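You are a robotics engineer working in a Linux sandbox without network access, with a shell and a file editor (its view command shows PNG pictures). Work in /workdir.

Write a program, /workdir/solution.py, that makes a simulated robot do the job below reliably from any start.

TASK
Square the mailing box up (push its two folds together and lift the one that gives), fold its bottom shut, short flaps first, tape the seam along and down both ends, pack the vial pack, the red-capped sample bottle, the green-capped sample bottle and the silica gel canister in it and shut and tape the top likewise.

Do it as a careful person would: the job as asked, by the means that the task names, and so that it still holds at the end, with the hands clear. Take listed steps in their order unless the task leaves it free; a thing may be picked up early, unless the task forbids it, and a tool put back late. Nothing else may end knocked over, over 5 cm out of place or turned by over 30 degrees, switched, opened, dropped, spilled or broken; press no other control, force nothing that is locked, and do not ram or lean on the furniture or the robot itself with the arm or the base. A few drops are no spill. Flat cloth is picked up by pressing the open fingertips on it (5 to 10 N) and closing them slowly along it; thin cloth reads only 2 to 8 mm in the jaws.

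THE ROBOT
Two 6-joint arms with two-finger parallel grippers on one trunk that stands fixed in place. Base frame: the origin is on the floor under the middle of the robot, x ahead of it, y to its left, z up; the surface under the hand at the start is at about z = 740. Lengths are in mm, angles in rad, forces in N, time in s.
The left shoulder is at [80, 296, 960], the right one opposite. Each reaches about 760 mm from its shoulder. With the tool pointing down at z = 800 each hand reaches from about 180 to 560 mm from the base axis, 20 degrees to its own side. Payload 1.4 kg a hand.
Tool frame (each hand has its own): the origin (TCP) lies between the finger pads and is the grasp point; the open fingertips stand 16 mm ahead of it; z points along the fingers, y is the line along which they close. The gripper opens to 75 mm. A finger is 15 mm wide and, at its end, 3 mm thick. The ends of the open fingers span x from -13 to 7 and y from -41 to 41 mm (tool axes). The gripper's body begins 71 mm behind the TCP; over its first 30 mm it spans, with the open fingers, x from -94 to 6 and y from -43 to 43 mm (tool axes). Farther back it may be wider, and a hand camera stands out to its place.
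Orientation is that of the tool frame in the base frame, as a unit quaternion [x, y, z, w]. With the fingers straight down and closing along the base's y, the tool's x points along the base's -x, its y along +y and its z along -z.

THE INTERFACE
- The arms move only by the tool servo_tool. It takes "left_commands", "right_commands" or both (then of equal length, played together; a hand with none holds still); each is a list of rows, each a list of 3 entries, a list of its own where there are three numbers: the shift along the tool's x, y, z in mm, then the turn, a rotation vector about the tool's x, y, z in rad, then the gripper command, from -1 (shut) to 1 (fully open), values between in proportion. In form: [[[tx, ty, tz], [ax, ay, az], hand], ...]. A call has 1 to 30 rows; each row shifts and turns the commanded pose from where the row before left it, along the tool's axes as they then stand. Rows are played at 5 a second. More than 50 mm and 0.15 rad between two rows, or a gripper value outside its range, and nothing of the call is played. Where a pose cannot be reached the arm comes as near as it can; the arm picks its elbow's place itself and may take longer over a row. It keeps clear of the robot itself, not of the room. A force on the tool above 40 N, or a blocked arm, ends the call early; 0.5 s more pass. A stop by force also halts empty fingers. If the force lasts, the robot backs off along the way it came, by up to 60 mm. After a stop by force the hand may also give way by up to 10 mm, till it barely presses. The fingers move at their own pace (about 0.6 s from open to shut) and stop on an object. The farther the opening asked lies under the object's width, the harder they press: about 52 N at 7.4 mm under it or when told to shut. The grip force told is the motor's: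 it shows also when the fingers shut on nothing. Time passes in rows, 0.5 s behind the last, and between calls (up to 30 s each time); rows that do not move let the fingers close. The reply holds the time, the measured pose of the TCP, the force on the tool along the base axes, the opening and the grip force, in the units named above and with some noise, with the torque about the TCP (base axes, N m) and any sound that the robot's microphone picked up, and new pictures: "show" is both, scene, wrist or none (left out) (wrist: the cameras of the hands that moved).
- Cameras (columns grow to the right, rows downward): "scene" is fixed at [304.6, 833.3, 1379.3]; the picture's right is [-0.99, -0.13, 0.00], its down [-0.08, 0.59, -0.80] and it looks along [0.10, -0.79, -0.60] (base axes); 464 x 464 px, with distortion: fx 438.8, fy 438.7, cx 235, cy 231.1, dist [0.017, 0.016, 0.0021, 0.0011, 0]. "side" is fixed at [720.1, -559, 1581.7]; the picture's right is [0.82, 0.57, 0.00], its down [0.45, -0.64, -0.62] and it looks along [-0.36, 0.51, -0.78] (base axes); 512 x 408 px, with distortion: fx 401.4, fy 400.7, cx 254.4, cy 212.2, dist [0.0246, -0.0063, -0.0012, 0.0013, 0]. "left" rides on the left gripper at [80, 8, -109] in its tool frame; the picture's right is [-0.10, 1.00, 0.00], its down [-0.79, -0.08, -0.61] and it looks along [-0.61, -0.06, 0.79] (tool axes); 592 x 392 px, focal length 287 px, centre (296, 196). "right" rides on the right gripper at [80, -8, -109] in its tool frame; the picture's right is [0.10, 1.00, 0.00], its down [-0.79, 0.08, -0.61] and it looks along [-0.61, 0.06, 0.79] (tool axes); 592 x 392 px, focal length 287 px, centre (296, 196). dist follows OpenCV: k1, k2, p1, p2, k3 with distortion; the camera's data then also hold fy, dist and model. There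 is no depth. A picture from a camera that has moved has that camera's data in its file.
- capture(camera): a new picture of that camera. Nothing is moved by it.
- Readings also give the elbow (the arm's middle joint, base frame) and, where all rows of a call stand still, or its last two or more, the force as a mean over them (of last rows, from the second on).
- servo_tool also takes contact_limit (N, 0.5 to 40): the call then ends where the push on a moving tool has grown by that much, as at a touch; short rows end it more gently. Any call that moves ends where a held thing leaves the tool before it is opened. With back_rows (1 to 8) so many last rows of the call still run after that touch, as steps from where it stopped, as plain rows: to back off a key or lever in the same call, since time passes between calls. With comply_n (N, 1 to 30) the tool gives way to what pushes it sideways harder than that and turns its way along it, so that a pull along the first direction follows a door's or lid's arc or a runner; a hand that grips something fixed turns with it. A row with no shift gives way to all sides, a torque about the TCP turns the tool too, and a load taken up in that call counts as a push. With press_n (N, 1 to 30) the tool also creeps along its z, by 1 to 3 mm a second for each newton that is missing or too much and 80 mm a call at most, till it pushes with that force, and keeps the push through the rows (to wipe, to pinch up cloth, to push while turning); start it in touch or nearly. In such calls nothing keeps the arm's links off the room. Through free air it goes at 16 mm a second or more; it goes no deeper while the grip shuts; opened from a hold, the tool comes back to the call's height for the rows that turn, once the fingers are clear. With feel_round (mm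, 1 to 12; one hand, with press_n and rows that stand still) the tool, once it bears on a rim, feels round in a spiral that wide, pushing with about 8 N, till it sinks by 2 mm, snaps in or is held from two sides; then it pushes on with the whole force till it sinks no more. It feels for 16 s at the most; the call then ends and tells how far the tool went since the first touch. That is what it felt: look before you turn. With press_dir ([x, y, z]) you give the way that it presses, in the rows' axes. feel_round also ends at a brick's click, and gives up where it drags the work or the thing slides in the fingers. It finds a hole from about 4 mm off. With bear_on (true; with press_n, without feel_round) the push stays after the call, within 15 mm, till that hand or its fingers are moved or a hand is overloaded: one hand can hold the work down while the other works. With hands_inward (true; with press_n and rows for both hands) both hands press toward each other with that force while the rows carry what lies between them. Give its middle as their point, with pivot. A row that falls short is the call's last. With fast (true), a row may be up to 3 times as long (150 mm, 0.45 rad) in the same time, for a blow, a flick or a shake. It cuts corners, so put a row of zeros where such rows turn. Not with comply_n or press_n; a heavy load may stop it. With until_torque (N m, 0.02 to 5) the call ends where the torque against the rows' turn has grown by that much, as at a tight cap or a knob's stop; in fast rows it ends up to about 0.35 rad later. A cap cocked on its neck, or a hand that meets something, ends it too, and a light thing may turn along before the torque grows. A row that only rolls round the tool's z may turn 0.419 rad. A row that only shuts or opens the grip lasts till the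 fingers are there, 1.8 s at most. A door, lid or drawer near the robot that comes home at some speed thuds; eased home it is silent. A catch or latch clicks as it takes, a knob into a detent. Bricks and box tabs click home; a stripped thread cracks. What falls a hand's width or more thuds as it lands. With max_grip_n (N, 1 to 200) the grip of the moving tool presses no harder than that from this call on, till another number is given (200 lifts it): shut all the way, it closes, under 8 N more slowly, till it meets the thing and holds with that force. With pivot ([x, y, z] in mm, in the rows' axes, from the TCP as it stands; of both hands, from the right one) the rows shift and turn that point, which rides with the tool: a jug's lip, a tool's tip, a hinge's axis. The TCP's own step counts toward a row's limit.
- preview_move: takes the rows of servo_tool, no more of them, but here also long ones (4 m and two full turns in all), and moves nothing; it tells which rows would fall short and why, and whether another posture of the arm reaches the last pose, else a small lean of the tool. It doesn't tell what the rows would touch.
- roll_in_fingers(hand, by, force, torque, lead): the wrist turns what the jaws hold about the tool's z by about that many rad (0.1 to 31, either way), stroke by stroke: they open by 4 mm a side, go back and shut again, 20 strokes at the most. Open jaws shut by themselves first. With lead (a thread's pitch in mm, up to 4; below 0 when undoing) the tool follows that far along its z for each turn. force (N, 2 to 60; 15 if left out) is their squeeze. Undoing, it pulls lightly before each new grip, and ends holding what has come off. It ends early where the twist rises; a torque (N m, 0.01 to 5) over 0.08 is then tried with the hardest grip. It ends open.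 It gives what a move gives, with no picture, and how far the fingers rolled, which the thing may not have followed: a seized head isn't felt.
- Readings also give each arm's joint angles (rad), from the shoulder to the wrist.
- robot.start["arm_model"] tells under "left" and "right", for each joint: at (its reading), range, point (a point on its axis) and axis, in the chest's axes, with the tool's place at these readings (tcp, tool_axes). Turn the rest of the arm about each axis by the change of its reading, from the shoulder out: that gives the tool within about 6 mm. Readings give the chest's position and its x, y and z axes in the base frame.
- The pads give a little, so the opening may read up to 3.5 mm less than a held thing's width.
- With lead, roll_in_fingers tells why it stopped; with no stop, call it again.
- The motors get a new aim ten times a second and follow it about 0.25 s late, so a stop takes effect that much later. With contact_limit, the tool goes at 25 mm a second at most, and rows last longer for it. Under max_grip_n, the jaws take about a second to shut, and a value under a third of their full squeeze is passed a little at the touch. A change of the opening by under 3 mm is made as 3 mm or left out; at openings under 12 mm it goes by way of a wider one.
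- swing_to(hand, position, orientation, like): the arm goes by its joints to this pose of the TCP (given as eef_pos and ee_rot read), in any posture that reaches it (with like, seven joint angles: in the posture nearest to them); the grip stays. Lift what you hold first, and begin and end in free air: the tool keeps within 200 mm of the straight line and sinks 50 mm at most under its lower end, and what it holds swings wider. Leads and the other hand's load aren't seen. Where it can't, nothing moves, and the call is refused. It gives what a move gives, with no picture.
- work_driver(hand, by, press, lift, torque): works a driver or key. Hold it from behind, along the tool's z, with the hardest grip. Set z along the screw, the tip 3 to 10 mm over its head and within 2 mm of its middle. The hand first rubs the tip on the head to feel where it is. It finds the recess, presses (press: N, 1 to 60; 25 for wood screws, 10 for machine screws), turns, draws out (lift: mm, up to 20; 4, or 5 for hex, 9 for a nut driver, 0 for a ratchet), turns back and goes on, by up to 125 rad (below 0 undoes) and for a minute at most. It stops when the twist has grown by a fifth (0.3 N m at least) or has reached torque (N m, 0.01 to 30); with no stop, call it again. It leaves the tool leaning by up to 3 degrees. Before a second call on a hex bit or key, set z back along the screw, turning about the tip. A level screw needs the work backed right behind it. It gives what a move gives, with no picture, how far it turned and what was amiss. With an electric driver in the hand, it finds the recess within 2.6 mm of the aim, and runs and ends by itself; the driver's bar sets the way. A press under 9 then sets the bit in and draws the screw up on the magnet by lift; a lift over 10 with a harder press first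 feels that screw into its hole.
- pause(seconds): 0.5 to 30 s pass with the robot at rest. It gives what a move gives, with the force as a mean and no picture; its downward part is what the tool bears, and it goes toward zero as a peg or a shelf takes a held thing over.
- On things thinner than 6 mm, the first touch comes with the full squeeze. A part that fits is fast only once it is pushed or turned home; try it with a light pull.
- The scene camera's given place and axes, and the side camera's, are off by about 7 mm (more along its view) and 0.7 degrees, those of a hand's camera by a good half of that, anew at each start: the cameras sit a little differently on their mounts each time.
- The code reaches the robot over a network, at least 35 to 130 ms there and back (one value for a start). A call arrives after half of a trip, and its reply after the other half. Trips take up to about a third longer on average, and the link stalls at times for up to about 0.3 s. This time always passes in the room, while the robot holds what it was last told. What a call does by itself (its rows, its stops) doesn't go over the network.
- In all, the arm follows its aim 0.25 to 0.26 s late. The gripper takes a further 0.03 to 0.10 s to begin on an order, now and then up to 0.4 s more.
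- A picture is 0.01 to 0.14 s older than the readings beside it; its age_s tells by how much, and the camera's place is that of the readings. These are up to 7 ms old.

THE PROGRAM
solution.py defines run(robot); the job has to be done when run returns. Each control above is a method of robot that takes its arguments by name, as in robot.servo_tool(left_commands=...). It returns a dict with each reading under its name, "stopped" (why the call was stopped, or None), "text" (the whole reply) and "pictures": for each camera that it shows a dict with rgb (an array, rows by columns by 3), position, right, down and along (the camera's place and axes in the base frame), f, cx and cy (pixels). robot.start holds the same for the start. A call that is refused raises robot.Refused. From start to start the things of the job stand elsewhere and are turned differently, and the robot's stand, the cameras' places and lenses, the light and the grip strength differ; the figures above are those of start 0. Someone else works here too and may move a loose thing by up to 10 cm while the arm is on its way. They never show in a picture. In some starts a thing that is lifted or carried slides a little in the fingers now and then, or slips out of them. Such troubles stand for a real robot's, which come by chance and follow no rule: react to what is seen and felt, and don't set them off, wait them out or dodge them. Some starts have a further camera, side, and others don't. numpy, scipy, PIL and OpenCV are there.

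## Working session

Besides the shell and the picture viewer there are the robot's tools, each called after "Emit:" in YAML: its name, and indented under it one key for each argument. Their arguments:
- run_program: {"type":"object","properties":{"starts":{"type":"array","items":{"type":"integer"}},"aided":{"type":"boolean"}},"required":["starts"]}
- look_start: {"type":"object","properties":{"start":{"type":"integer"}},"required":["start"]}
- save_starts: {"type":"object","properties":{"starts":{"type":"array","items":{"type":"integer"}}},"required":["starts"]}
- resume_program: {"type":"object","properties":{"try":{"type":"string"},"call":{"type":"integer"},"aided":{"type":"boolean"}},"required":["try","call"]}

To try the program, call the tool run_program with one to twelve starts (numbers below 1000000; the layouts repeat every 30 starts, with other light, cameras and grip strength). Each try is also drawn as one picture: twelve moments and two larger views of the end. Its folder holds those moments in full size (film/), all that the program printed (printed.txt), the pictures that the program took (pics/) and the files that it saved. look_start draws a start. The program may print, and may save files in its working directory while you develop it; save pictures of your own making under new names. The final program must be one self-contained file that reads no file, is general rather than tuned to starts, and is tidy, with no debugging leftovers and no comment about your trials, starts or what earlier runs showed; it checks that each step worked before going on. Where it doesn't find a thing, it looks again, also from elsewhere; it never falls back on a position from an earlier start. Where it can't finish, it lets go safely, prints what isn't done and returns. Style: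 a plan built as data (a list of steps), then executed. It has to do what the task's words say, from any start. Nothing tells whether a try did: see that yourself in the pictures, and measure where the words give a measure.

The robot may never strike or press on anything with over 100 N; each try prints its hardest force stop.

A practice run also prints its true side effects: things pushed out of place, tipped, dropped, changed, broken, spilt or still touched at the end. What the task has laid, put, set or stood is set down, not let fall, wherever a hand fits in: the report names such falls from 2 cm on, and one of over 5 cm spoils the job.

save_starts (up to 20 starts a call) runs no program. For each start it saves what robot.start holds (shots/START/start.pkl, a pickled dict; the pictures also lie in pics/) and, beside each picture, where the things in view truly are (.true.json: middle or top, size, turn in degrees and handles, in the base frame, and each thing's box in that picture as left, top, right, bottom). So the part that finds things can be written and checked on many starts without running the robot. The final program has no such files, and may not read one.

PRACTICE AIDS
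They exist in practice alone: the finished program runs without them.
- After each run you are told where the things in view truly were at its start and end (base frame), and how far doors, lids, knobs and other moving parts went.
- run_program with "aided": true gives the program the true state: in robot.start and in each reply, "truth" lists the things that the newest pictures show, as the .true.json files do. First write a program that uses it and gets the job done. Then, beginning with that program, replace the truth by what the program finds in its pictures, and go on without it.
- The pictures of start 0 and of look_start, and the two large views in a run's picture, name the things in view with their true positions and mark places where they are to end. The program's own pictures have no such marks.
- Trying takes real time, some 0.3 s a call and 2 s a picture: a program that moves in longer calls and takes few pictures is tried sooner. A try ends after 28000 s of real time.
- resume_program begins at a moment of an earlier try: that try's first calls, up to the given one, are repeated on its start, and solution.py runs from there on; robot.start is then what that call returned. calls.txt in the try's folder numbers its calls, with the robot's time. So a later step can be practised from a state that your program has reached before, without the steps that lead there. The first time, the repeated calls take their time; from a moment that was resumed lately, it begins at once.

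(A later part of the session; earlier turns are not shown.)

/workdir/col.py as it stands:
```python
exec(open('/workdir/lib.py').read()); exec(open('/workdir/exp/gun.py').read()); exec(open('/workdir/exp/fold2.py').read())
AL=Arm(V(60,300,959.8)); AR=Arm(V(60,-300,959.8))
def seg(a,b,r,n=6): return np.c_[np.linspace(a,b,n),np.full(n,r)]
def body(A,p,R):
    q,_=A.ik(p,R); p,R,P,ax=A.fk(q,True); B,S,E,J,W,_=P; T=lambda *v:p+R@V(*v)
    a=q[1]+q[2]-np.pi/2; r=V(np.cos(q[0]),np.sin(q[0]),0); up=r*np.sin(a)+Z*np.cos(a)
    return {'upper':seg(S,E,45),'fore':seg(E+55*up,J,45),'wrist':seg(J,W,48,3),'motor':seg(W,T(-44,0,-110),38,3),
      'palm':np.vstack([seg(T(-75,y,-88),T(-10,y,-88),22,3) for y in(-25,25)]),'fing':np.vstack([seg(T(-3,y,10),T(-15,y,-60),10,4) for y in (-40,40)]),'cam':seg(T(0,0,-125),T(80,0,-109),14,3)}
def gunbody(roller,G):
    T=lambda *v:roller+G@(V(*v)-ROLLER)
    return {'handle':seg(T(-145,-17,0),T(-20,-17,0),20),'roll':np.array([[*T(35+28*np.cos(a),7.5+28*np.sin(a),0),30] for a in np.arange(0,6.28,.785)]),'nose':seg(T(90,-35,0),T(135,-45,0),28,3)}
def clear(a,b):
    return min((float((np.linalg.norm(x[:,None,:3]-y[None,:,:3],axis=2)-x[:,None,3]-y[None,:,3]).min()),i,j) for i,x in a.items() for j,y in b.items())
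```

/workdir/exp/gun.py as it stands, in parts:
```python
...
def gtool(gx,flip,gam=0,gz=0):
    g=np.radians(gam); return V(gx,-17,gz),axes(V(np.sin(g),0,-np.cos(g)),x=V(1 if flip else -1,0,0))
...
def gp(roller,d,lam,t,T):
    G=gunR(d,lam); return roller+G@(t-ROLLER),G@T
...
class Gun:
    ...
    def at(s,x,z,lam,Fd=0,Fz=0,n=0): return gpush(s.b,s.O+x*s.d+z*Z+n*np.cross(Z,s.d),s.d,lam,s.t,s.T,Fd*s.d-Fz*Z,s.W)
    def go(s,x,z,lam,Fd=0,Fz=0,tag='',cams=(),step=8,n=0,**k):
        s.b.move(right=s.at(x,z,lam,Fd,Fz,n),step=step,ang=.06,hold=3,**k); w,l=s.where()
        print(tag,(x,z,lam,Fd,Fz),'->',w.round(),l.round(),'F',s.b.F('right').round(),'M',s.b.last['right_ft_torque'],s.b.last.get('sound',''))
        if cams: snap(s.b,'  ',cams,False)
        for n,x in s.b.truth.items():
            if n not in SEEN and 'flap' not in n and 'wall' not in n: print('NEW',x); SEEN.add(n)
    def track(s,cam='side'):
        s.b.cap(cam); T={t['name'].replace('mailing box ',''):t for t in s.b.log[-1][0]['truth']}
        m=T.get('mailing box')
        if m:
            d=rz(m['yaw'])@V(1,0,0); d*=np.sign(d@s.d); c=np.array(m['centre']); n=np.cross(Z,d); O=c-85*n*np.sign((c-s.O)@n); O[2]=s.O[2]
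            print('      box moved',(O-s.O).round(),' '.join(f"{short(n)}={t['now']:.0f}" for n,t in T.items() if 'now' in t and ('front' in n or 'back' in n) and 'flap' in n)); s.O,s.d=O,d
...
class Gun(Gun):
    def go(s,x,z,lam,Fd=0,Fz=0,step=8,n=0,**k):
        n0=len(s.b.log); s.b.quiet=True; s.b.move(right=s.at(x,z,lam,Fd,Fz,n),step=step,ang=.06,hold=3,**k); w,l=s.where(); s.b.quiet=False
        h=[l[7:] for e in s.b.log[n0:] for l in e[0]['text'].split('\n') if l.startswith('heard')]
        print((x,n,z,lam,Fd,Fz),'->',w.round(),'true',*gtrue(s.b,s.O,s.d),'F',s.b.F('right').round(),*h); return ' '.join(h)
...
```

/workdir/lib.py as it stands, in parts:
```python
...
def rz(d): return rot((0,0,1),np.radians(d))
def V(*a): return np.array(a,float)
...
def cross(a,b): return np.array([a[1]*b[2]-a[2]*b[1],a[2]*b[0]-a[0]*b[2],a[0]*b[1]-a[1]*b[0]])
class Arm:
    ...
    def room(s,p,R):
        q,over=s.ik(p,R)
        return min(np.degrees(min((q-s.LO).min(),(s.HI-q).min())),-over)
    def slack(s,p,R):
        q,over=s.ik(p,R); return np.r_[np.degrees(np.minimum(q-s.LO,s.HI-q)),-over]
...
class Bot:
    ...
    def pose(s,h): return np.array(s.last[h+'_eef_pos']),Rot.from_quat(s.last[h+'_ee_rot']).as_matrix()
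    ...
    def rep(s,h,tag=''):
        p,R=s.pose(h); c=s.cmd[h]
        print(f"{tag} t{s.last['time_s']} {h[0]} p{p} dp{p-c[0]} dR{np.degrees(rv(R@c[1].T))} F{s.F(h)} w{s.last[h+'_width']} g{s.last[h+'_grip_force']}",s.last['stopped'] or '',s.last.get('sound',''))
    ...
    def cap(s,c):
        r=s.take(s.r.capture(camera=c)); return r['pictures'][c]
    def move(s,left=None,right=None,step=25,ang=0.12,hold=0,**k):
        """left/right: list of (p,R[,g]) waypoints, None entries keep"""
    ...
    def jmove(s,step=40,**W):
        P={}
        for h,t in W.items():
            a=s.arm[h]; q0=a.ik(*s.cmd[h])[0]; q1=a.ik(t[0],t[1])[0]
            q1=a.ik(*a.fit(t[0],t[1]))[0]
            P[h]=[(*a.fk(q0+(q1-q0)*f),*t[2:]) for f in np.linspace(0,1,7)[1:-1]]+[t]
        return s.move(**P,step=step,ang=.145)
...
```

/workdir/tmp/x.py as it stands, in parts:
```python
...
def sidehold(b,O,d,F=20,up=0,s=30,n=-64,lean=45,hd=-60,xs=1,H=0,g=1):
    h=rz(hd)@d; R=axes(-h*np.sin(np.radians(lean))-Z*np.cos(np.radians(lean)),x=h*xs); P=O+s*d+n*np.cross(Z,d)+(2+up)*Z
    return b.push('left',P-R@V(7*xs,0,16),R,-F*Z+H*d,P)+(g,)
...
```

View /workdir/start0/pics/000_side.png

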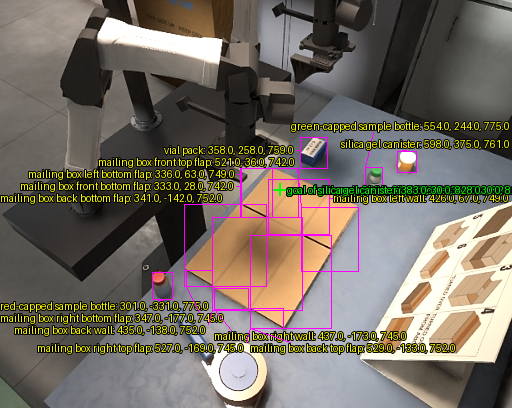

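View /workdir/start0/pics/000_scene.png

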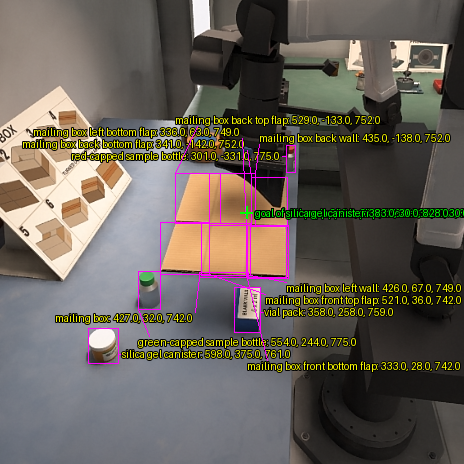

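```bash
cd /workdir; cat runs/042*/printed.txt | cut -c1-170 | tail -32
cat > exp/e21.py <<'E'
def main(b):
    O=V(433.5,-111,927); d=rz(136)@V(1,0,0); g=Gun(b,O,d); b.cap('side'); g.track()
    c=b.cmd['right']; a=g.at(-10,14,5,0,8); g.dn=float((c[0]-a[0])@np.cross(Z,d)); print('dn',g.dn)
    g.go(-10,14,5,0,8)
    sh=lambda F,up=0,H=0:sidehold(b,g.O,g.d,F,up,60,-70,60,-60,-1,H,-1)
    p,R=b.pose('left'); b.move(left=[(p+20*Z,R)]); b.move(left=[(p+45*Z,R,-1)]); b.jmove(left=sh(0,40)); b.move(left=sh(0,15)); g.track()
    for F in (4,9,14): b.move(left=sh(F),step=10,hold=1)
    b.rep('left'); g.track()
    for x in (20,50,80): g.go(x,14,10,0,8)
    g.go(105,14,30,0,7); g.go(115,14,48,0,6); g.track(); b.cap('scene')
E
cat exp/fold2.py exp/gun.py exp/e21.py > tmp/x.py; ./mk tmp/x.py 42 205
```

```text
      box moved [-3.  1.  0.] fbf=90 bbf=90 ftf=2 btf=0
(-165, -50, -40, 0, 0) -> [-150.    6.  -68.] [-151.   -5.  -61.] [-48.   2.   3.] F [-1.  0. -4.]
(-165, -50, -40, 0, 0) -> [-152.    9.  -70.] [-154.   -1.  -66.] [-44.   2.   3.] F [ 3. -2. -5.]
(-138, -52, -40, 3.5, 0) -> [-135.    8.  -68.] [-140.   -0.  -64.] [-39.   3.   2.] F [ 4. -5. -4.]
(-138, -42, -40, 3.5, 0) -> [-135.    7.  -64.] [-140.   -3.  -60.] [-40.   5.   3.] F [ 2. -4. -5.]
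(-138, -20, -40, 3.5, 0) -> [-135.    7.  -42.] [-141.   -2.  -39.] [-40.   4.   3.] F [ 3. -3. -6.] rip
(-138, -5, -40, 3.5, 0) -> [-135.    6.  -27.] [-140.   -3.  -24.] [-40.   4.   3.] F [ 2. -4. -6.]
(-138, 3, -40, 3.5, 0) -> [-135.    6.  -19.] [-140.   -3.  -16.] [-40.   4.   3.] F [ 3. -2. -5.] rip
(-138, 8, -40, 3.5, 0) -> [-135.    6.  -15.] [-140.   -3.  -12.] [-40.   4.   3.] F [ 2. -2. -6.]
(-138, 13, -40, 3.5, 0) -> [-135.    7.  -10.] [-140.   -2.   -6.] [-41.   3.   3.] F [ 3. -3. -5.]
(-138, 18, -40, 3.5, 0) -> [-117.   10.    9.] [-122.    0.   14.] [-44.   2.   3.] F [-5. -1. -5.] rip
(-112, 14, -35, 2, 4) -> [-118.    6.    8.] [-119.   -0.   13.] [-32.   4.   2.] F [ 2. -5.  2.]
(-95, 14, -25, 1, 7) -> [-117.   -0.    9.] [-115.   -0.   14.] [-21.   4.   1.] F [ 2. -5.  4.]
(-70, 14, -10, 0, 8) -> [-69.  -2.  12.] [-64.   0.  13.] [-11.   3.   3.] F [ 1. -1.  5.] rip
(-40, 14, 0, 0, 8) -> [-39.  -5.  16.] [-36.   2.  13.] [-0.  3.  3.] F [ 2. -1.  5.] rip, rip
(-10, 14, 5, 0, 8) -> [-8. -7. 18.] [-5.  1. 14.] [5. 4. 3.] F [ 1. -1.  5.] rip
      box moved [1. 1. 0.] bbf=91 fbf=90 btf=1
 t351.8 l p[441.3 -21.2 937.6] dp[  4.4 -21.3  67. ] dR[-10.8  -3.8  -0.2] F[ 1.3  0.4 21.7] w75.0 g0.0  
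      box moved [ 0. -1.  0.] bbf=91 fbf=90 btf=1
(20, 14, 10, 0, 8) -> [26. -9. 20.] [27.  0. 13.] [10.  5.  3.] F [ 2. -1.  5.] rip
(50, 14, 10, 0, 8) -> [44. -9. 20.] [41.  5. 14.] [11.  5.  4.] F [ 2. -3.  5.] rip
(80, 14, 10, 0, 8) -> [51. -7. 20.] [47.  7. 13.] [12. 10.  4.] F [ 4. -5.  3.]
(105, 14, 30, 0, 7) -> [39. 16. 31.] [29. 30. 25.] [34. 20.  2.] F [  9. -10.   4.]
  TXT right hand out of reach, approached as far as the arm can: row 8 (row 8: the arm would meet the other arm; short by 5.0 mm and 0.017 rad)
STOPPED None
(115, 14, 48, 0, 6) -> [29. 27. 46.] [18. 46. 45.] [48. 25.  1.] F [  9. -14.   4.]
      box moved [-2.  4.  0.] bbf=91 fbf=90 btf=2
/workdir/runs/042_start0 342.5 205 342.5 s servo_tool
```

Emit:
resume_program:
  try: "042_start0"
  call: 205
  aided: true

```text
start 0: the program ran to its end; ended at 371 s after 19 calls; force stops 0; side effects: post gun is still touched; post carton back bottom is still touched; picture: runs/043_start0/film.png
truly, at the start (base frame, mm): mailing box middle [427.0, 32.0, 742.0], turned -87.0 degrees; vial pack middle [358.0, 258.0, 759.0], turned -87.0 degrees; mailing box inside top [383.0, 30.0, 828.0], turned -87.0 degrees; red-capped sample bottle middle [301.0, -331.0, 775.0], turned -74.0 degrees; green-capped sample bottle middle [554.0, 244.0, 775.0], turned 61.0 degrees; silica gel canister middle [598.0, 375.0, 761.0], turned -93.0 degrees; mailing box back bottom flap middle [341.0, -142.0, 752.0], turned to 0.0 degrees (shut 90.0, open 0.0); mailing box right bottom flap middle [347.0, -177.0, 745.0], turned to -0.0 degrees (shut 90.0, open 0.0); mailing box back wall middle [435.0, -138.0, 752.0], turned to 178.0 degrees (shut 90.0, open 0.0); mailing box right wall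 middle [437.0, -173.0, 745.0], turned to 2.0 degrees (shut 90.0, open 0.0); mailing box front bottom flap middle [333.0, 28.0, 742.0], turned to 0.0 degrees (shut 90.0, open 0.0); mailing box left bottom flap middle [336.0, 63.0, 749.0], turned to 0.0 degrees (shut 90.0, open 0.0); mailing box left wall middle [426.0, 67.0, 749.0], turned to 2.0 degrees (shut 90.0, open 0.0); mailing box back top flap middle [529.0, -133.0, 752.0], turned to 0.0 degrees (shut 90.0, open 0.0); mailing box right top flap middle [527.0, -169.0, 745.0], turned to -0.0 degrees (shut 90.0, open 0.0); mailing box front top flap middle [521.0, 36.0, 742.0], turned to 0.0 degrees (shut 90.0, open 0.0)
truly, at the end (base frame, mm): mailing box middle [371.0, -170.0, 877.0], turned -44.0 degrees; vial pack middle [358.0, 258.0, 759.0], turned -87.0 degrees; mailing box inside top [431.0, -108.0, 921.0], turned -44.0 degrees; red-capped sample bottle middle [301.0, -331.0, 775.0], turned -74.0 degrees; green-capped sample bottle middle [554.0, 245.0, 775.0], turned 62.0 degrees; silica gel canister middle [598.0, 375.0, 761.0], turned -93.0 degrees; mailing box left bottom flap middle [376.0, -56.0, 919.0], turned to 96.2 degrees (shut 90.0, open 0.0); blue tape gun middle [294.0, 37.0, 1058.0], turned -53.0 degrees; mailing box back bottom flap middle [466.0, -81.0, 927.0], turned to 90.6 degrees (shut 90.0, open 0.0); mailing box left wall middle [346.0, -25.0, 876.0], turned to 87.9 degrees (shut 90.0, open 0.0); mailing box back wall middle [496.0, -50.0, 876.0], turned to 92.1 degrees (shut 90.0, open 0.0); mailing box front bottom flap middle [401.0, -139.0, 927.0], turned to 90.3 degrees (shut 90.0, open 0.0); mailing box left top flap middle [347.0, -26.0, 786.0], turned to 1.0 degrees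 (shut 90.0, open 0.0); mailing box right bottom flap middle [492.0, -165.0, 913.0], turned to 103.1 degrees (shut 90.0, open 0.0); mailing box back top flap middle [496.0, -51.0, 783.0], turned to 0.7 degrees (shut 90.0, open 0.0); mailing box right wall middle [521.0, -195.0, 877.0], turned to 87.9 degrees (shut 90.0, open 0.0)
truly, parts that move: mailing box back bottom flap turns from 90 (shut) to 0 (open) degrees: 0 at the start, 0 to 90.6 on the way, 90.6 at the end; mailing box right bottom flap turns from 90 (shut) to 0 (open) degrees: -0 at the start, -0 to 103.1 on the way, 103.1 at the end; mailing box back wall turns from 90 (shut) to 0 (open) degrees: 178 at the start, 92.1 to 178 on the way, 92.1 at the end; mailing box right wall turns from 90 (shut) to 0 (open) degrees: 2 at the start, 2 to 87.9 on the way, 87.9 at the end; mailing box front bottom flap turns from 90 (shut) to 0 (open) degrees: 0 at the start, 0 to 90.4 on the way, 90.3 at the end; mailing box left bottom flap turns from 90 (shut) to 0 (open) degrees: 0 at the start, 0 to 96.2 on the way, 96.2 at the end; mailing box left wall turns from 90 (shut) to 0 (open) degrees: 2 at the start, 2 to 87.9 on the way, 87.9 at the end; mailing box back top flap turns from 90 (shut) to 0 (open) degrees: 0 at the start, -0.1 to 0.9 on the way, 0.7 at the end
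  TXT heard: rip
      box moved [-3.  0.  0.] fbf=90 bbf=91 ftf=2 btf=-0
dn -4.945446690061756
(-10, 14, 5, 0, 8) -> [-8. -7. 17.] [-2. -1. 13.] [0. 4. 3.] F [-0. -1.  3.]
      box moved [0. 1. 0.] bbf=91 fbf=90 btf=0
 t357.4 l p[428.4   5.5 943.2] dp[ 2.3 -8.  83.5] dR[-14.   -1.6  -0.5] F[-0.1  0.1 20. ] w0.0 g40.1  
      box moved [0. 0. 0.] bbf=91 fbf=90 btf=0
(20, 14, 10, 0, 8) -> [24. -9. 19.] [25.  1. 13.] [8. 4. 3.] F [ 2. -1.  6.] rip, rip
(50, 14, 10, 0, 8) -> [ 56. -10.  20.] [55. -0. 14.] [9. 4. 3.] F [ 2. -1.  4.] rip
(80, 14, 10, 0, 8) -> [ 86. -10.  21.] [83.  3. 13.] [10.  2.  4.] F [ 2. -1.  4.] rip
(105, 14, 30, 0, 7) -> [115. -10.  22.] [109.   5.  14.] [30.  4.  4.] F [ 2. -1.  4.] rip
(115, 14, 48, 0, 6) -> [139. -10.   4.] [133.   6.  -3.] [46.  3.  6.] F [0. 1. 1.] rip
      box moved [0. 1. 0.] bbf=91 fbf=90 btf=1
```

```bash
cd /workdir; ./pic 43 side,scene 2 1.4 - -2:
```

```text
2
```

View /workdir/tmp/m.png

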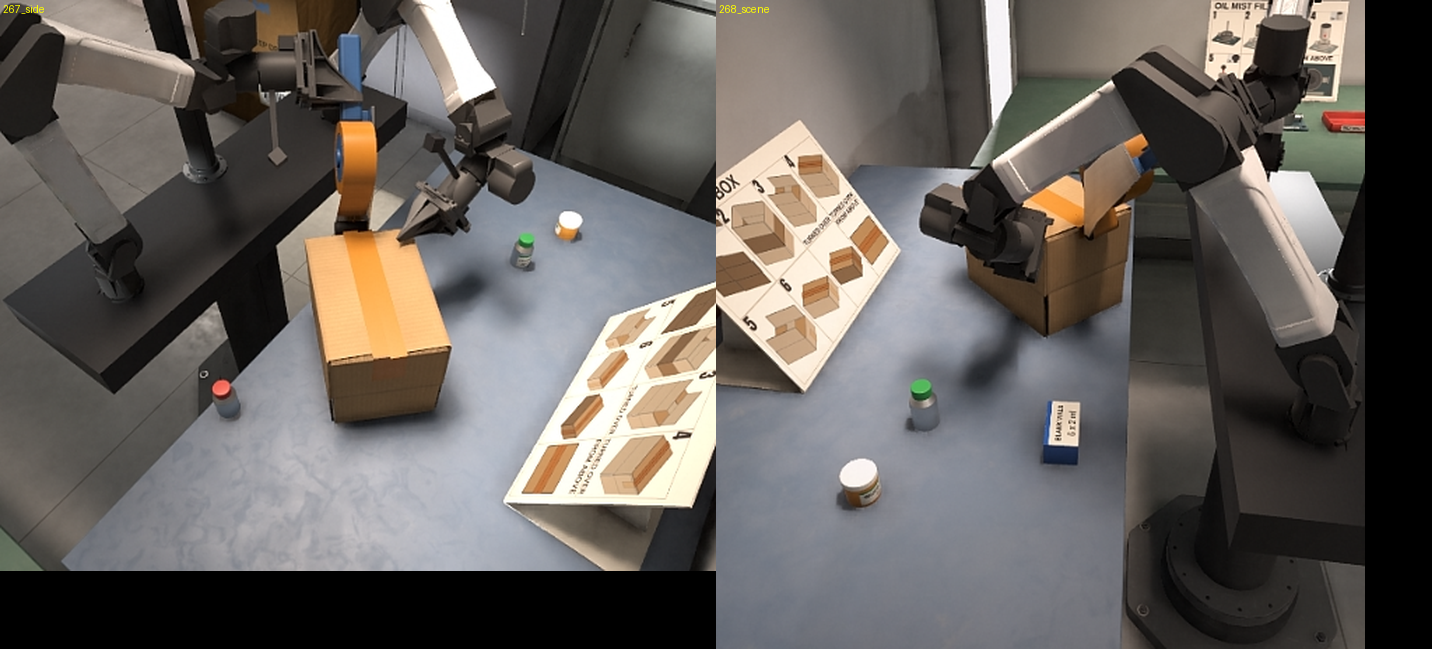

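```bash
cd /workdir; cat > exp/e22.py <<'E'
def main(b):
    O=V(430.5,-109,927); d=rz(136)@V(1,0,0); g=Gun(b,O,d); b.cap('side'); g.track()
    g.dn=-14; g.dl=0
    for z in (0,-15,-30,-45,-60,-70): g.go(134,z,48,-3.5,0)
    g.track(); b.cap('scene')
    for lam in (38,28,18,10): 
        h=g.go(134,-70,lam,-3.5,0)
    b.cap('scene')
    g.go(160,-70,15,0,0); g.go(200,-40,15,0,0); g.track(); b.cap('scene')
E
cat exp/fold2.py exp/gun.py exp/e22.py > tmp/x.py; ./mk tmp/x.py 43 224
```

```text
/workdir/runs/043_start0 None 224 370.6 s capture
```

Emit:
resume_program:
  try: "043_start0"
  call: 224
  aided: true

```text
start 0: the program ran to its end; ended at 395 s after 19 calls; force stops 0; side effects: post gun is still touched; post carton back bottom is still touched; picture: runs/044_start0/film.png
truly, at the start (base frame, mm): mailing box middle [427.0, 32.0, 742.0], turned -87.0 degrees; vial pack middle [358.0, 258.0, 759.0], turned -87.0 degrees; mailing box inside top [383.0, 30.0, 828.0], turned -87.0 degrees; red-capped sample bottle middle [301.0, -331.0, 775.0], turned -74.0 degrees; green-capped sample bottle middle [554.0, 244.0, 775.0], turned 61.0 degrees; silica gel canister middle [598.0, 375.0, 761.0], turned -93.0 degrees; mailing box back bottom flap middle [341.0, -142.0, 752.0], turned to 0.0 degrees (shut 90.0, open 0.0); mailing box right bottom flap middle [347.0, -177.0, 745.0], turned to -0.0 degrees (shut 90.0, open 0.0); mailing box back wall middle [435.0, -138.0, 752.0], turned to 178.0 degrees (shut 90.0, open 0.0); mailing box right wall middle [437.0, -173.0, 745.0], turned to 2.0 degrees (shut 90.0, open 0.0); mailing box front bottom flap middle [333.0, 28.0, 742.0], turned to 0.0 degrees (shut 90.0, open 0.0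); mailing box left bottom flap middle [336.0, 63.0, 749.0], turned to 0.0 degrees (shut 90.0, open 0.0); mailing box left wall middle [426.0, 67.0, 749.0], turned to 2.0 degrees (shut 90.0, open 0.0); mailing box back top flap middle [529.0, -133.0, 752.0], turned to 0.0 degrees (shut 90.0, open 0.0); mailing box right top flap middle [527.0, -169.0, 745.0], turned to -0.0 degrees (shut 90.0, open 0.0); mailing box front top flap middle [521.0, 36.0, 742.0], turned to 0.0 degrees (shut 90.0, open 0.0)
truly, at the end (base frame, mm): mailing box middle [374.0, -168.0, 877.0], turned -44.0 degrees; vial pack middle [358.0, 258.0, 759.0], turned -87.0 degrees; mailing box inside top [435.0, -105.0, 921.0], turned -44.0 degrees; red-capped sample bottle middle [301.0, -331.0, 775.0], turned -74.0 degrees; green-capped sample bottle middle [554.0, 245.0, 775.0], turned 62.0 degrees; silica gel canister middle [598.0, 375.0, 761.0], turned -93.0 degrees; mailing box left bottom flap middle [379.0, -53.0, 919.0], turned to 96.1 degrees (shut 90.0, open 0.0); blue tape gun middle [295.0, 31.0, 1041.0], turned -85.0 degrees; mailing box back bottom flap middle [469.0, -78.0, 927.0], turned to 90.4 degrees (shut 90.0, open 0.0); mailing box left wall middle [349.0, -23.0, 876.0], turned to 87.9 degrees (shut 90.0, open 0.0); mailing box back wall middle [499.0, -47.0, 876.0], turned to 92.1 degrees (shut 90.0, open 0.0); mailing box front bottom flap middle [404.0, -137.0, 927.0], turned to 90.2 degrees (shut 90.0, open 0.0); mailing box left top flap middle [350.0, -23.0, 786.0], turned to 1.0 degrees (shut 90.0, open 0.0); mailing box right bottom flap middle [495.0, -162.0, 913.0], turned to 103.1 degrees (shut 90.0, open 0.0); mailing box back top flap middle [498.0, -49.0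, 783.0], turned to 3.2 degrees (shut 90.0, open 0.0); mailing box right wall middle [524.0, -192.0, 877.0], turned to 87.9 degrees (shut 90.0, open 0.0)
truly, parts that move: mailing box back bottom flap turns from 90 (shut) to 0 (open) degrees: 0 at the start, 0 to 90.6 on the way, 90.4 at the end; mailing box right bottom flap turns from 90 (shut) to 0 (open) degrees: -0 at the start, -0 to 103.1 on the way, 103.1 at the end; mailing box back wall turns from 90 (shut) to 0 (open) degrees: 178 at the start, 92.1 to 178 on the way, 92.1 at the end; mailing box right wall turns from 90 (shut) to 0 (open) degrees: 2 at the start, 2 to 87.9 on the way, 87.9 at the end; mailing box front bottom flap turns from 90 (shut) to 0 (open) degrees: 0 at the start, 0 to 90.4 on the way, 90.2 at the end; mailing box left bottom flap turns from 90 (shut) to 0 (open) degrees: 0 at the start, 0 to 96.2 on the way, 96.1 at the end; mailing box left wall turns from 90 (shut) to 0 (open) degrees: 2 at the start, 2 to 87.9 on the way, 87.9 at the end; mailing box back top flap turns from 90 (shut) to 0 (open) degrees: 0 at the start, -0.1 to 3.5 on the way, 3.2 at the end
      box moved [-0.  0.  0.] bbf=91 fbf=90 btf=1
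(134, 0, 48, -3.5, 0) -> [134.  -8.   9.] [132.   8.   0.] [46.  4.  5.] F [-1.  1. -3.]
(134, -15, 48, -3.5, 0) -> [134. -17.   5.] [131.  -1.  -4.] [47.  5.  3.] F [-2.  2. -2.]
(134, -30, 48, -3.5, 0) -> [135. -22.   4.] [132.  -7.  -5.] [48.  5.  1.] F [-3.  2.  2.]
(134, -45, 48, -3.5, 0) -> [135. -25.   3.] [131.  -9.  -4.] [49.  6. -1.] F [-3.  1.  4.]
(134, -60, 48, -3.5, 0) -> [136. -28.   2.] [133.  -9.  -6.] [50.  6. -2.] F [-3.  2.  7.]
(134, -70, 48, -3.5, 0) -> [136. -29.   2.] [132.  -9.  -5.] [50.  6. -3.] F [-3.  3.  8.]
      box moved [2. 2. 0.] bbf=90 fbf=90 btf=3
(134, -70, 38, -3.5, 0) -> [134. -34.   7.] [130.  -8.  -2.] [37.  7. -3.] F [-3.  3.  7.]
(134, -70, 28, -3.5, 0) -> [131. -38.  12.] [131.  -8.  -0.] [26.  7. -3.] F [-2.  2.  4.]
(134, -70, 18, -3.5, 0) -> [129. -41.  15.] [131. -10.   1.] [16.  8. -3.] F [-2.  1.  5.] rip
(134, -70, 10, -3.5, 0) -> [126. -41.  17.] [128.  -9.   4.] [ 9.  7. -3.] F [-1.  2.  3.] rip
(160, -70, 15, 0, 0) -> [181.   2. -48.] [176.  40. -56.] [12.  4.  9.] F [ 0.  0. -3.] snap
(200, -40, 15, 0, 0) -> [215. -16. -26.] [211.  21. -33.] [14.  6. 10.] F [-1. -1. -5.]
      box moved [1. 0. 0.] bbf=90 fbf=90 btf=3
```

```bash
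cd /workdir; ./pic 44 scene 3 3 230,80,400,260
```

```text
4
```

View /workdir/tmp/m.png

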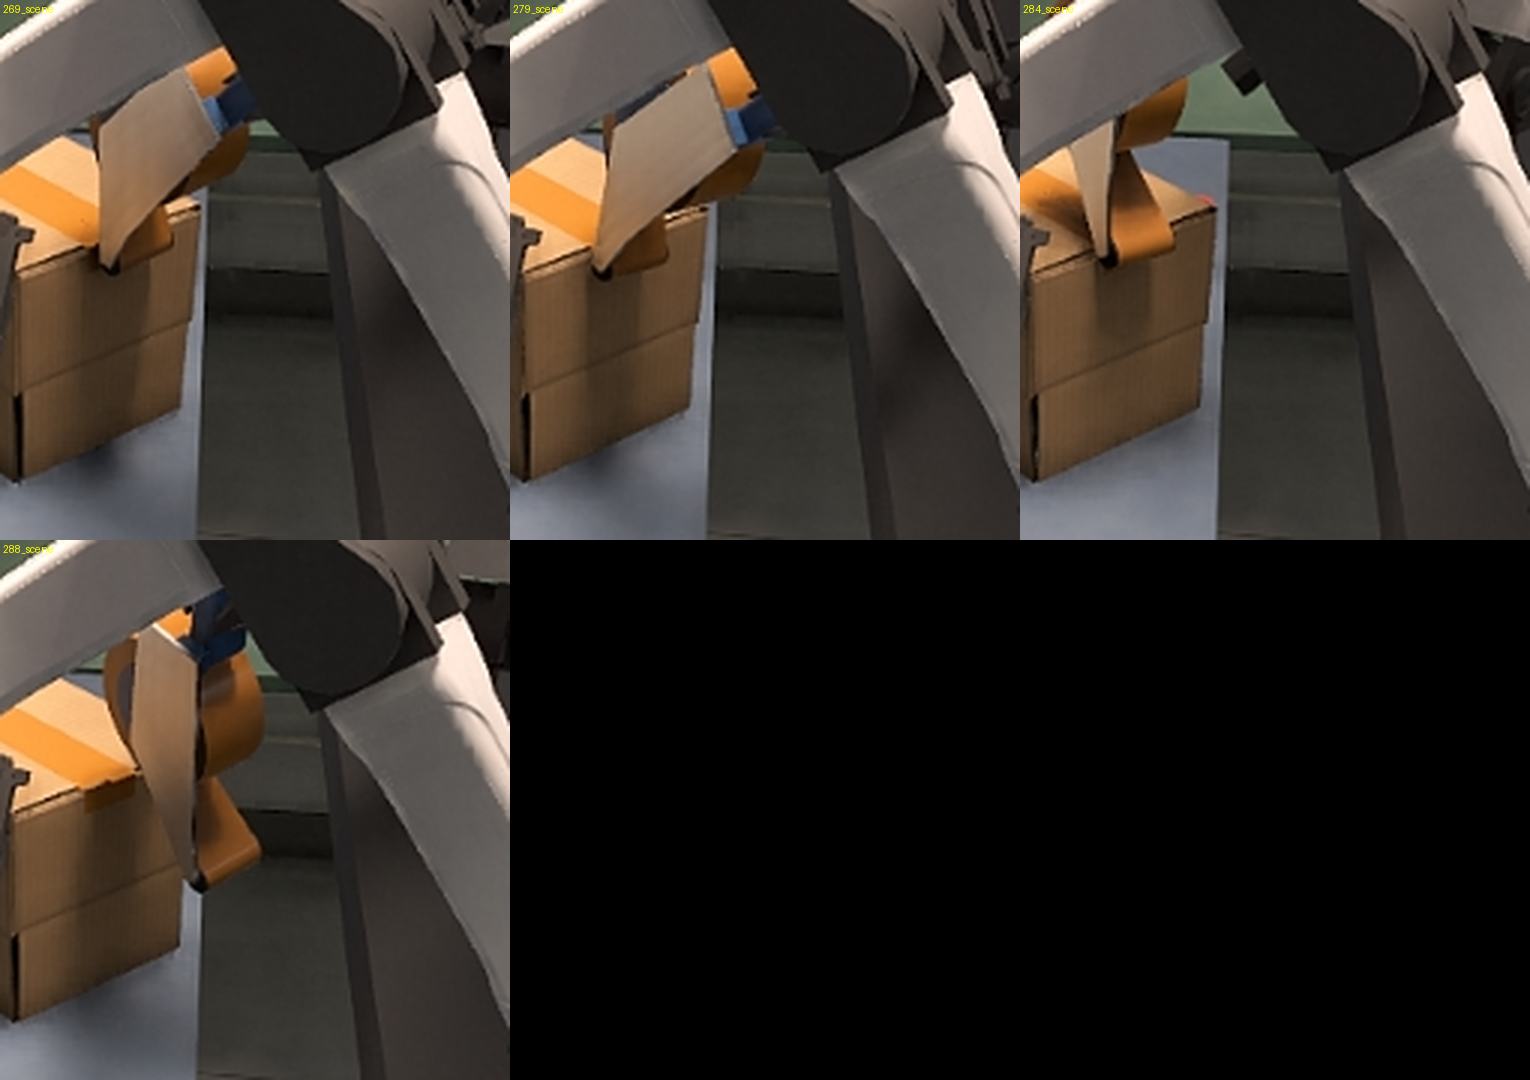

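```bash
cd /workdir; cat > tmp/t.py <<'E'
exec(open('/workdir/col.py').read())
t,T=gtool(-62,1)
for az,O in ((136,V(430,-109,927)),(136,V(430,-109,845)),(145,V(440,-110,927))):
  d=rz(az)@V(1,0,0)
  for z in (0,-60):
    print(az,O[2],z,[ (lam,round(AR.room(*gp(O+134*d+z*Z,d,lam,t,T)))) for lam in (40,50,60,70,80,90)], AR.slack(*gp(O+134*d+z*Z,d,70,t,T)))
E
python3 tmp/t.py
cat > exp/e22.py <<'E'
def main(b):
    O=V(430.5,-109,927); d=rz(136)@V(1,0,0); g=Gun(b,O,d); b.cap('side'); g.track()
    g.dn=-16; g.dl=0
    g.go(134,0,55,-2,0); g.go(134,0,65,-2,0)
    for z in (-15,-30,-45,-60,-70): g.go(134,z,65,-2,0)
    g.track(); b.cap('scene')
    for f in (0,1.5): g.go(134,-70,65,f,0)
    b.cap('scene')
E
cat exp/fold2.py exp/gun.py exp/e22.py > tmp/x.py; ./mk tmp/x.py 43 224
```

```text
136 927.0 0 [(40, 38), (50, 37), (60, 37), (70, 30), (80, 20), (90, 10)] [ 57.8  97.7  36.4  29.7  43.8  48.  277.2]
136 927.0 -60 [(40, 29), (50, 29), (60, 22), (70, 13), (80, 5), (90, -3)] [ 57.8  95.4  32.9  13.3  43.8  48.  291. ]
136 845.0 0 [(40, 26), (50, 24), (60, 16), (70, 8), (80, 0), (90, -7)] [ 57.8  89.9  32.6   7.6  43.8  48.  292.2]
136 845.0 -60 [(40, 12), (50, 5), (60, -1), (70, -6), (80, -11), (90, -15)] [ 57.8  74.1  34.5  -6.4  43.8  48.  284.6]
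145 927.0 0 [(40, 31), (50, 28), (60, 25), (70, 23), (80, 15), (90, 1)] [ 56.6  85.2  22.8  28.6  51.6  48.  332.7]
145 927.0 -60 [(40, 20), (50, 18), (60, 18), (70, 7), (80, -5), (90, -16)] [ 56.6 102.4  18.5   7.1  51.6  48.  351. ]
/workdir/runs/043_start0 None 224 370.6 s capture
```

Emit:
resume_program:
  try: "043_start0"
  call: 224
  aided: true

```text
start 0: the program ran to its end; ended at 386 s after 14 calls; force stops 0; side effects: post gun is still touched; post carton back bottom is still touched; picture: runs/045_start0/film.png
truly, at the start (base frame, mm): mailing box middle [427.0, 32.0, 742.0], turned -87.0 degrees; vial pack middle [358.0, 258.0, 759.0], turned -87.0 degrees; mailing box inside top [383.0, 30.0, 828.0], turned -87.0 degrees; red-capped sample bottle middle [301.0, -331.0, 775.0], turned -74.0 degrees; green-capped sample bottle middle [554.0, 244.0, 775.0], turned 61.0 degrees; silica gel canister middle [598.0, 375.0, 761.0], turned -93.0 degrees; mailing box back bottom flap middle [341.0, -142.0, 752.0], turned to 0.0 degrees (shut 90.0, open 0.0); mailing box right bottom flap middle [347.0, -177.0, 745.0], turned to -0.0 degrees (shut 90.0, open 0.0); mailing box back wall middle [435.0, -138.0, 752.0], turned to 178.0 degrees (shut 90.0, open 0.0); mailing box right wall middle [437.0, -173.0, 745.0], turned to 2.0 degrees (shut 90.0, open 0.0); mailing box front bottom flap middle [333.0, 28.0, 742.0], turned to 0.0 degrees (shut 90.0, open 0.0); mailing box left bottom flap middle [336.0, 63.0, 749.0], turned to 0.0 degrees (shut 90.0, open 0.0); mailing box left wall middle [426.0, 67.0, 749.0], turned to 2.0 degrees (shut 90.0, open 0.0); mailing box back top flap middle [529.0, -133.0, 752.0], turned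 to 0.0 degrees (shut 90.0, open 0.0); mailing box right top flap middle [527.0, -169.0, 745.0], turned to -0.0 degrees (shut 90.0, open 0.0); mailing box front top flap middle [521.0, 36.0, 742.0], turned to 0.0 degrees (shut 90.0, open 0.0)
truly, at the end (base frame, mm): mailing box middle [372.0, -169.0, 877.0], turned -44.0 degrees; vial pack middle [358.0, 258.0, 759.0], turned -87.0 degrees; mailing box inside top [433.0, -107.0, 921.0], turned -44.0 degrees; red-capped sample bottle middle [301.0, -331.0, 775.0], turned -74.0 degrees; green-capped sample bottle middle [554.0, 245.0, 775.0], turned 62.0 degrees; silica gel canister middle [598.0, 375.0, 761.0], turned -93.0 degrees; mailing box left bottom flap middle [378.0, -55.0, 919.0], turned to 96.2 degrees (shut 90.0, open 0.0); blue tape gun middle [262.0, 76.0, 967.0], turned -50.0 degrees; mailing box back bottom flap middle [468.0, -80.0, 927.0], turned to 90.5 degrees (shut 90.0, open 0.0); mailing box left wall middle [348.0, -24.0, 876.0], turned to 87.9 degrees (shut 90.0, open 0.0); mailing box back wall middle [498.0, -49.0, 876.0], turned to 92.1 degrees (shut 90.0, open 0.0); mailing box front bottom flap middle [403.0, -138.0, 927.0], turned to 90.2 degrees (shut 90.0, open 0.0); mailing box left top flap middle [348.0, -24.0, 786.0], turned to 1.0 degrees (shut 90.0, open 0.0); mailing box right bottom flap middle [493.0, -163.0, 913.0], turned to 103.1 degrees (shut 90.0, open 0.0); mailing box back top flap middle [497.0, -50.0, 783.0], turned to 2.1 degrees (shut 90.0, open 0.0); mailing box right wall middle [522.0, -194.0, 877.0], turned to 87.9 degrees (shut 90.0, open 0.0)
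truly, parts that move: mailing box back bottom flap turns from 90 (shut) to 0 (open) degrees: 0 at the start, 0 to 90.6 on the way, 90.5 at the end; mailing box right bottom flap turns from 90 (shut) to 0 (open) degrees: -0 at the start, -0 to 103.1 on the way, 103.1 at the end; mailing box back wall turns from 90 (shut) to 0 (open) degrees: 178 at the start, 92.1 to 178 on the way, 92.1 at the end; mailing box right wall turns from 90 (shut) to 0 (open) degrees: 2 at the start, 2 to 87.9 on the way, 87.9 at the end; mailing box front bottom flap turns from 90 (shut) to 0 (open) degrees: 0 at the start, 0 to 90.3 on the way, 90.2 at the end; mailing box left bottom flap turns from 90 (shut) to 0 (open) degrees: 0 at the start, 0 to 96.2 on the way, 96.2 at the end; mailing box left wall turns from 90 (shut) to 0 (open) degrees: 2 at the start, 2 to 87.9 on the way, 87.9 at the end; mailing box back top flap turns from 90 (shut) to 0 (open) degrees: 0 at the start, 0 to 2.1 on the way, 2.1 at the end
      box moved [-0.  0.  0.] bbf=91 fbf=90 btf=1
(134, 0, 55, -2, 0) -> [136.  -9.   7.] [132.   7.  -1.] [53.  5.  5.] F [ 0. -1. -4.]
(134, 0, 65, -2, 0) -> [136. -14.   7.] [134.   0.  -2.] [64.  5.  4.] F [-0. -2. -4.]
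(134, -15, 65, -2, 0) -> [137. -15.   0.] [133.  -1.  -7.] [65.  6.  4.] F [-1.  1. -2.]
(134, -30, 65, -2, 0) -> [136. -19.  -1.] [132.  -4.  -8.] [66.  6.  2.] F [-1.  2.  0.]
(134, -45, 65, -2, 0) -> [136. -20.  -2.] [133.  -5.  -9.] [68.  5.  1.] F [-2.  1.  2.]
(134, -60, 65, -2, 0) -> [137. -22.  -4.] [131.  -7.  -8.] [68.  5. -1.] F [-3.  1.  4.]
(134, -70, 65, -2, 0) -> [137. -24.  -6.] [131.  -8.  -9.] [68.  5. -1.] F [-3.  3.  5.]
      box moved [1. 1. 0.] bbf=90 fbf=90 btf=2
(134, -70, 65, 0, 0) -> [152. -10. -61.] [146.   8. -69.] [59.  4.  4.] F [ 0. -1. -3.]
(134, -70, 65, 1.5, 0) -> [161. -21. -66.] [152.  -2. -74.] [60.  4.  3.] F [ 0. -2. -3.]
```

```bash
cd /workdir; ./pic 45 scene 3 4 230,110,370,250 1:
```

```text
2
```

View /workdir/tmp/m.png

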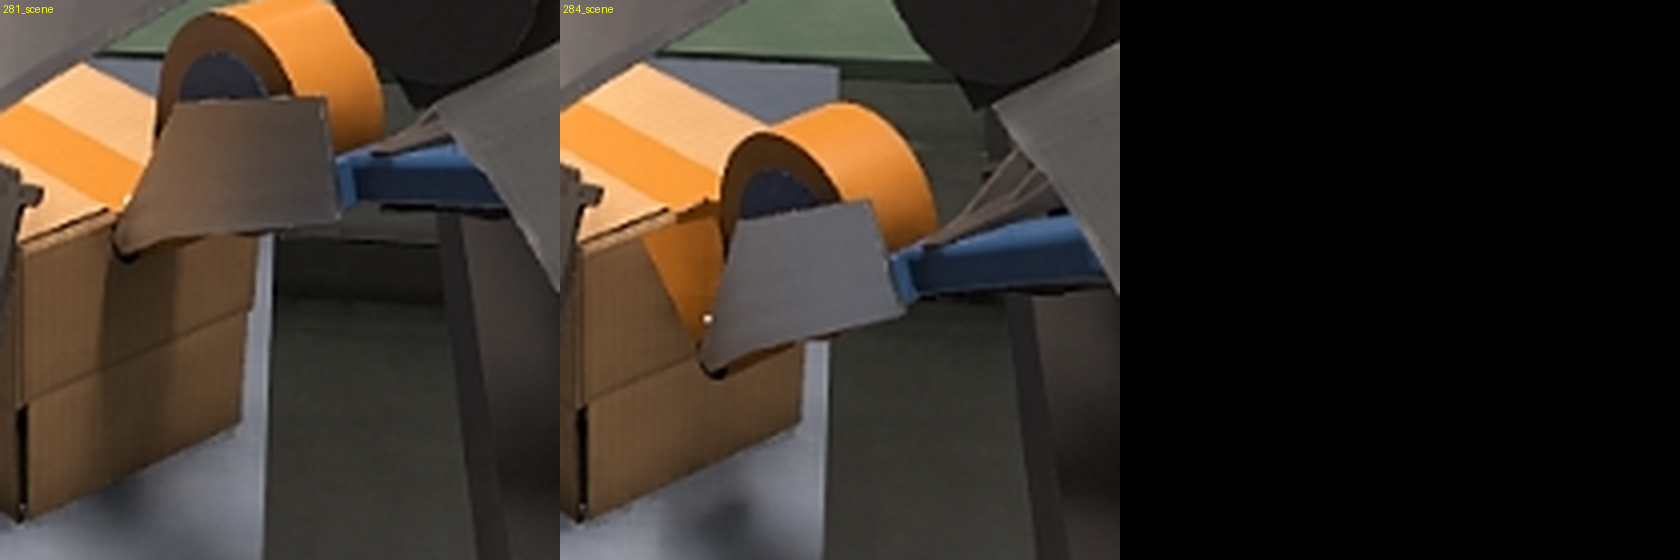

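```bash
cd /workdir; cat > exp/e22.py <<'E'
def main(b):
    O=V(431.5,-108,927); d=rz(136)@V(1,0,0); g=Gun(b,O,d); b.cap('side'); g.track()
    g.dn=-14; g.dl=3
    g.go(134,-60,60,0,0); g.go(134,-60,60,-2,0); g.go(134,-60,60,-3.5,0); b.cap('scene')
    for z in (-45,-30,-15,-5,5): g.go(134,z,60,-3.5,0)
    b.cap('scene')
    for z in (-20,-35,-50,-65,-80): g.go(134,z,60,-3.5,0)
    g.track(); b.cap('scene')
E
cat exp/fold2.py exp/gun.py exp/e22.py > tmp/x.py; ./mk tmp/x.py 45 238
```

```text
/workdir/runs/045_start0 None 238 385.8 s capture
```

Emit:
resume_program:
  try: "045_start0"
  call: 238
  aided: true

```text
start 0: the program ran to its end; ended at 406 s after 19 calls; force stops 0; side effects: post gun is still touched; post carton back bottom is still touched; picture: runs/046_start0/film.png
truly, at the start (base frame, mm): mailing box middle [427.0, 32.0, 742.0], turned -87.0 degrees; vial pack middle [358.0, 258.0, 759.0], turned -87.0 degrees; mailing box inside top [383.0, 30.0, 828.0], turned -87.0 degrees; red-capped sample bottle middle [301.0, -331.0, 775.0], turned -74.0 degrees; green-capped sample bottle middle [554.0, 244.0, 775.0], turned 61.0 degrees; silica gel canister middle [598.0, 375.0, 761.0], turned -93.0 degrees; mailing box back bottom flap middle [341.0, -142.0, 752.0], turned to 0.0 degrees (shut 90.0, open 0.0); mailing box right bottom flap middle [347.0, -177.0, 745.0], turned to -0.0 degrees (shut 90.0, open 0.0); mailing box back wall middle [435.0, -138.0, 752.0], turned to 178.0 degrees (shut 90.0, open 0.0); mailing box right wall middle [437.0, -173.0, 745.0], turned to 2.0 degrees (shut 90.0, open 0.0); mailing box front bottom flap middle [333.0, 28.0, 742.0], turned to 0.0 degrees (shut 90.0, open 0.0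); mailing box left bottom flap middle [336.0, 63.0, 749.0], turned to 0.0 degrees (shut 90.0, open 0.0); mailing box left wall middle [426.0, 67.0, 749.0], turned to 2.0 degrees (shut 90.0, open 0.0); mailing box back top flap middle [529.0, -133.0, 752.0], turned to 0.0 degrees (shut 90.0, open 0.0); mailing box right top flap middle [527.0, -169.0, 745.0], turned to -0.0 degrees (shut 90.0, open 0.0); mailing box front top flap middle [521.0, 36.0, 742.0], turned to 0.0 degrees (shut 90.0, open 0.0)
truly, at the end (base frame, mm): mailing box middle [373.0, -169.0, 876.0], turned -44.0 degrees; vial pack middle [358.0, 258.0, 759.0], turned -87.0 degrees; mailing box inside top [433.0, -106.0, 921.0], turned -44.0 degrees; red-capped sample bottle middle [301.0, -331.0, 775.0], turned -74.0 degrees; green-capped sample bottle middle [554.0, 245.0, 775.0], turned 62.0 degrees; silica gel canister middle [598.0, 375.0, 761.0], turned -93.0 degrees; mailing box left bottom flap middle [378.0, -54.0, 918.0], turned to 96.2 degrees (shut 90.0, open 0.0); blue tape gun middle [271.0, 65.0, 1027.0], turned -48.0 degrees; mailing box back bottom flap middle [468.0, -79.0, 927.0], turned to 90.3 degrees (shut 90.0, open 0.0); mailing box left wall middle [348.0, -23.0, 876.0], turned to 87.9 degrees (shut 90.0, open 0.0); mailing box back wall middle [498.0, -48.0, 876.0], turned to 92.1 degrees (shut 90.0, open 0.0); mailing box front bottom flap middle [403.0, -138.0, 927.0], turned to 90.2 degrees (shut 90.0, open 0.0); mailing box left top flap middle [349.0, -24.0, 786.0], turned to 1.0 degrees (shut 90.0, open 0.0); mailing box right bottom flap middle [494.0, -163.0, 913.0], turned to 103.1 degrees (shut 90.0, open 0.0); mailing box back top flap middle [497.0, -50.0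, 783.0], turned to 2.3 degrees (shut 90.0, open 0.0); mailing box right wall middle [523.0, -194.0, 876.0], turned to 87.9 degrees (shut 90.0, open 0.0)
truly, parts that move: mailing box back bottom flap turns from 90 (shut) to 0 (open) degrees: 0 at the start, 0 to 90.6 on the way, 90.3 at the end; mailing box right bottom flap turns from 90 (shut) to 0 (open) degrees: -0 at the start, -0 to 103.1 on the way, 103.1 at the end; mailing box back wall turns from 90 (shut) to 0 (open) degrees: 178 at the start, 92.1 to 178 on the way, 92.1 at the end; mailing box right wall turns from 90 (shut) to 0 (open) degrees: 2 at the start, 2 to 87.9 on the way, 87.9 at the end; mailing box front bottom flap turns from 90 (shut) to 0 (open) degrees: 0 at the start, 0 to 90.3 on the way, 90.2 at the end; mailing box left bottom flap turns from 90 (shut) to 0 (open) degrees: 0 at the start, 0 to 96.2 on the way, 96.2 at the end; mailing box left wall turns from 90 (shut) to 0 (open) degrees: 2 at the start, 2 to 87.9 on the way, 87.9 at the end; mailing box back top flap turns from 90 (shut) to 0 (open) degrees: 0 at the start, 0 to 2.3 on the way, 2.3 at the end
      box moved [-0.  0.  0.] bbf=90 fbf=90 btf=2
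(134, -60, 60, 0, 0) -> [154. -13. -54.] [146.   4. -61.] [61.  4.  4.] F [ 0.  1. -4.]
(134, -60, 60, -2, 0) -> [139.  -6. -54.] [133.  13. -60.] [62.  6.  5.] F [-1. -1. -4.]
(134, -60, 60, -3.5, 0) -> [137. -13. -52.] [133.   6. -59.] [61.  7.  5.] F [-3.  0. -4.]
(134, -45, 60, -3.5, 0) -> [137. -18. -44.] [134.   0. -52.] [60.  7.  5.] F [-1.  2. -6.]
(134, -30, 60, -3.5, 0) -> [136. -20. -28.] [133.  -2. -37.] [60.  7.  5.] F [-2.  2. -6.]
(134, -15, 60, -3.5, 0) -> [135. -22. -14.] [133.  -3. -22.] [60.  6.  6.] F [-1.  1. -5.]
(134, -5, 60, -3.5, 0) -> [135. -22.  -4.] [134.  -5. -13.] [59.  6.  5.] F [-1.  2. -5.]
(134, 5, 60, -3.5, 0) -> [134. -21.   6.] [132.  -4.  -3.] [60.  6.  5.] F [-1.  1. -5.]
(134, -20, 60, -3.5, 0) -> [133. -22.   2.] [132.  -5.  -7.] [60.  7.  3.] F [-3.  2.  0.]
(134, -35, 60, -3.5, 0) -> [134. -24.   1.] [133.  -9.  -8.] [61.  6.  1.] F [-3.  2.  1.]
(134, -50, 60, -3.5, 0) -> [134. -25.  -1.] [132.  -9.  -8.] [63.  6.  0.] F [-4.  3.  3.]
(134, -65, 60, -3.5, 0) -> [135. -26.  -3.] [132.  -8.  -8.] [62.  5. -1.] F [-4.  3.  6.]
(134, -80, 60, -3.5, 0) -> [136. -28.  -5.] [131.  -7.  -8.] [63.  5. -2.] F [-4.  2.  9.]
      box moved [1. 0. 0.] bbf=90 fbf=90 btf=2
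```

```bash
cd /workdir; ./pic 46 scene 3 3.5 230,110,370,250 1:
```

```text
3
```

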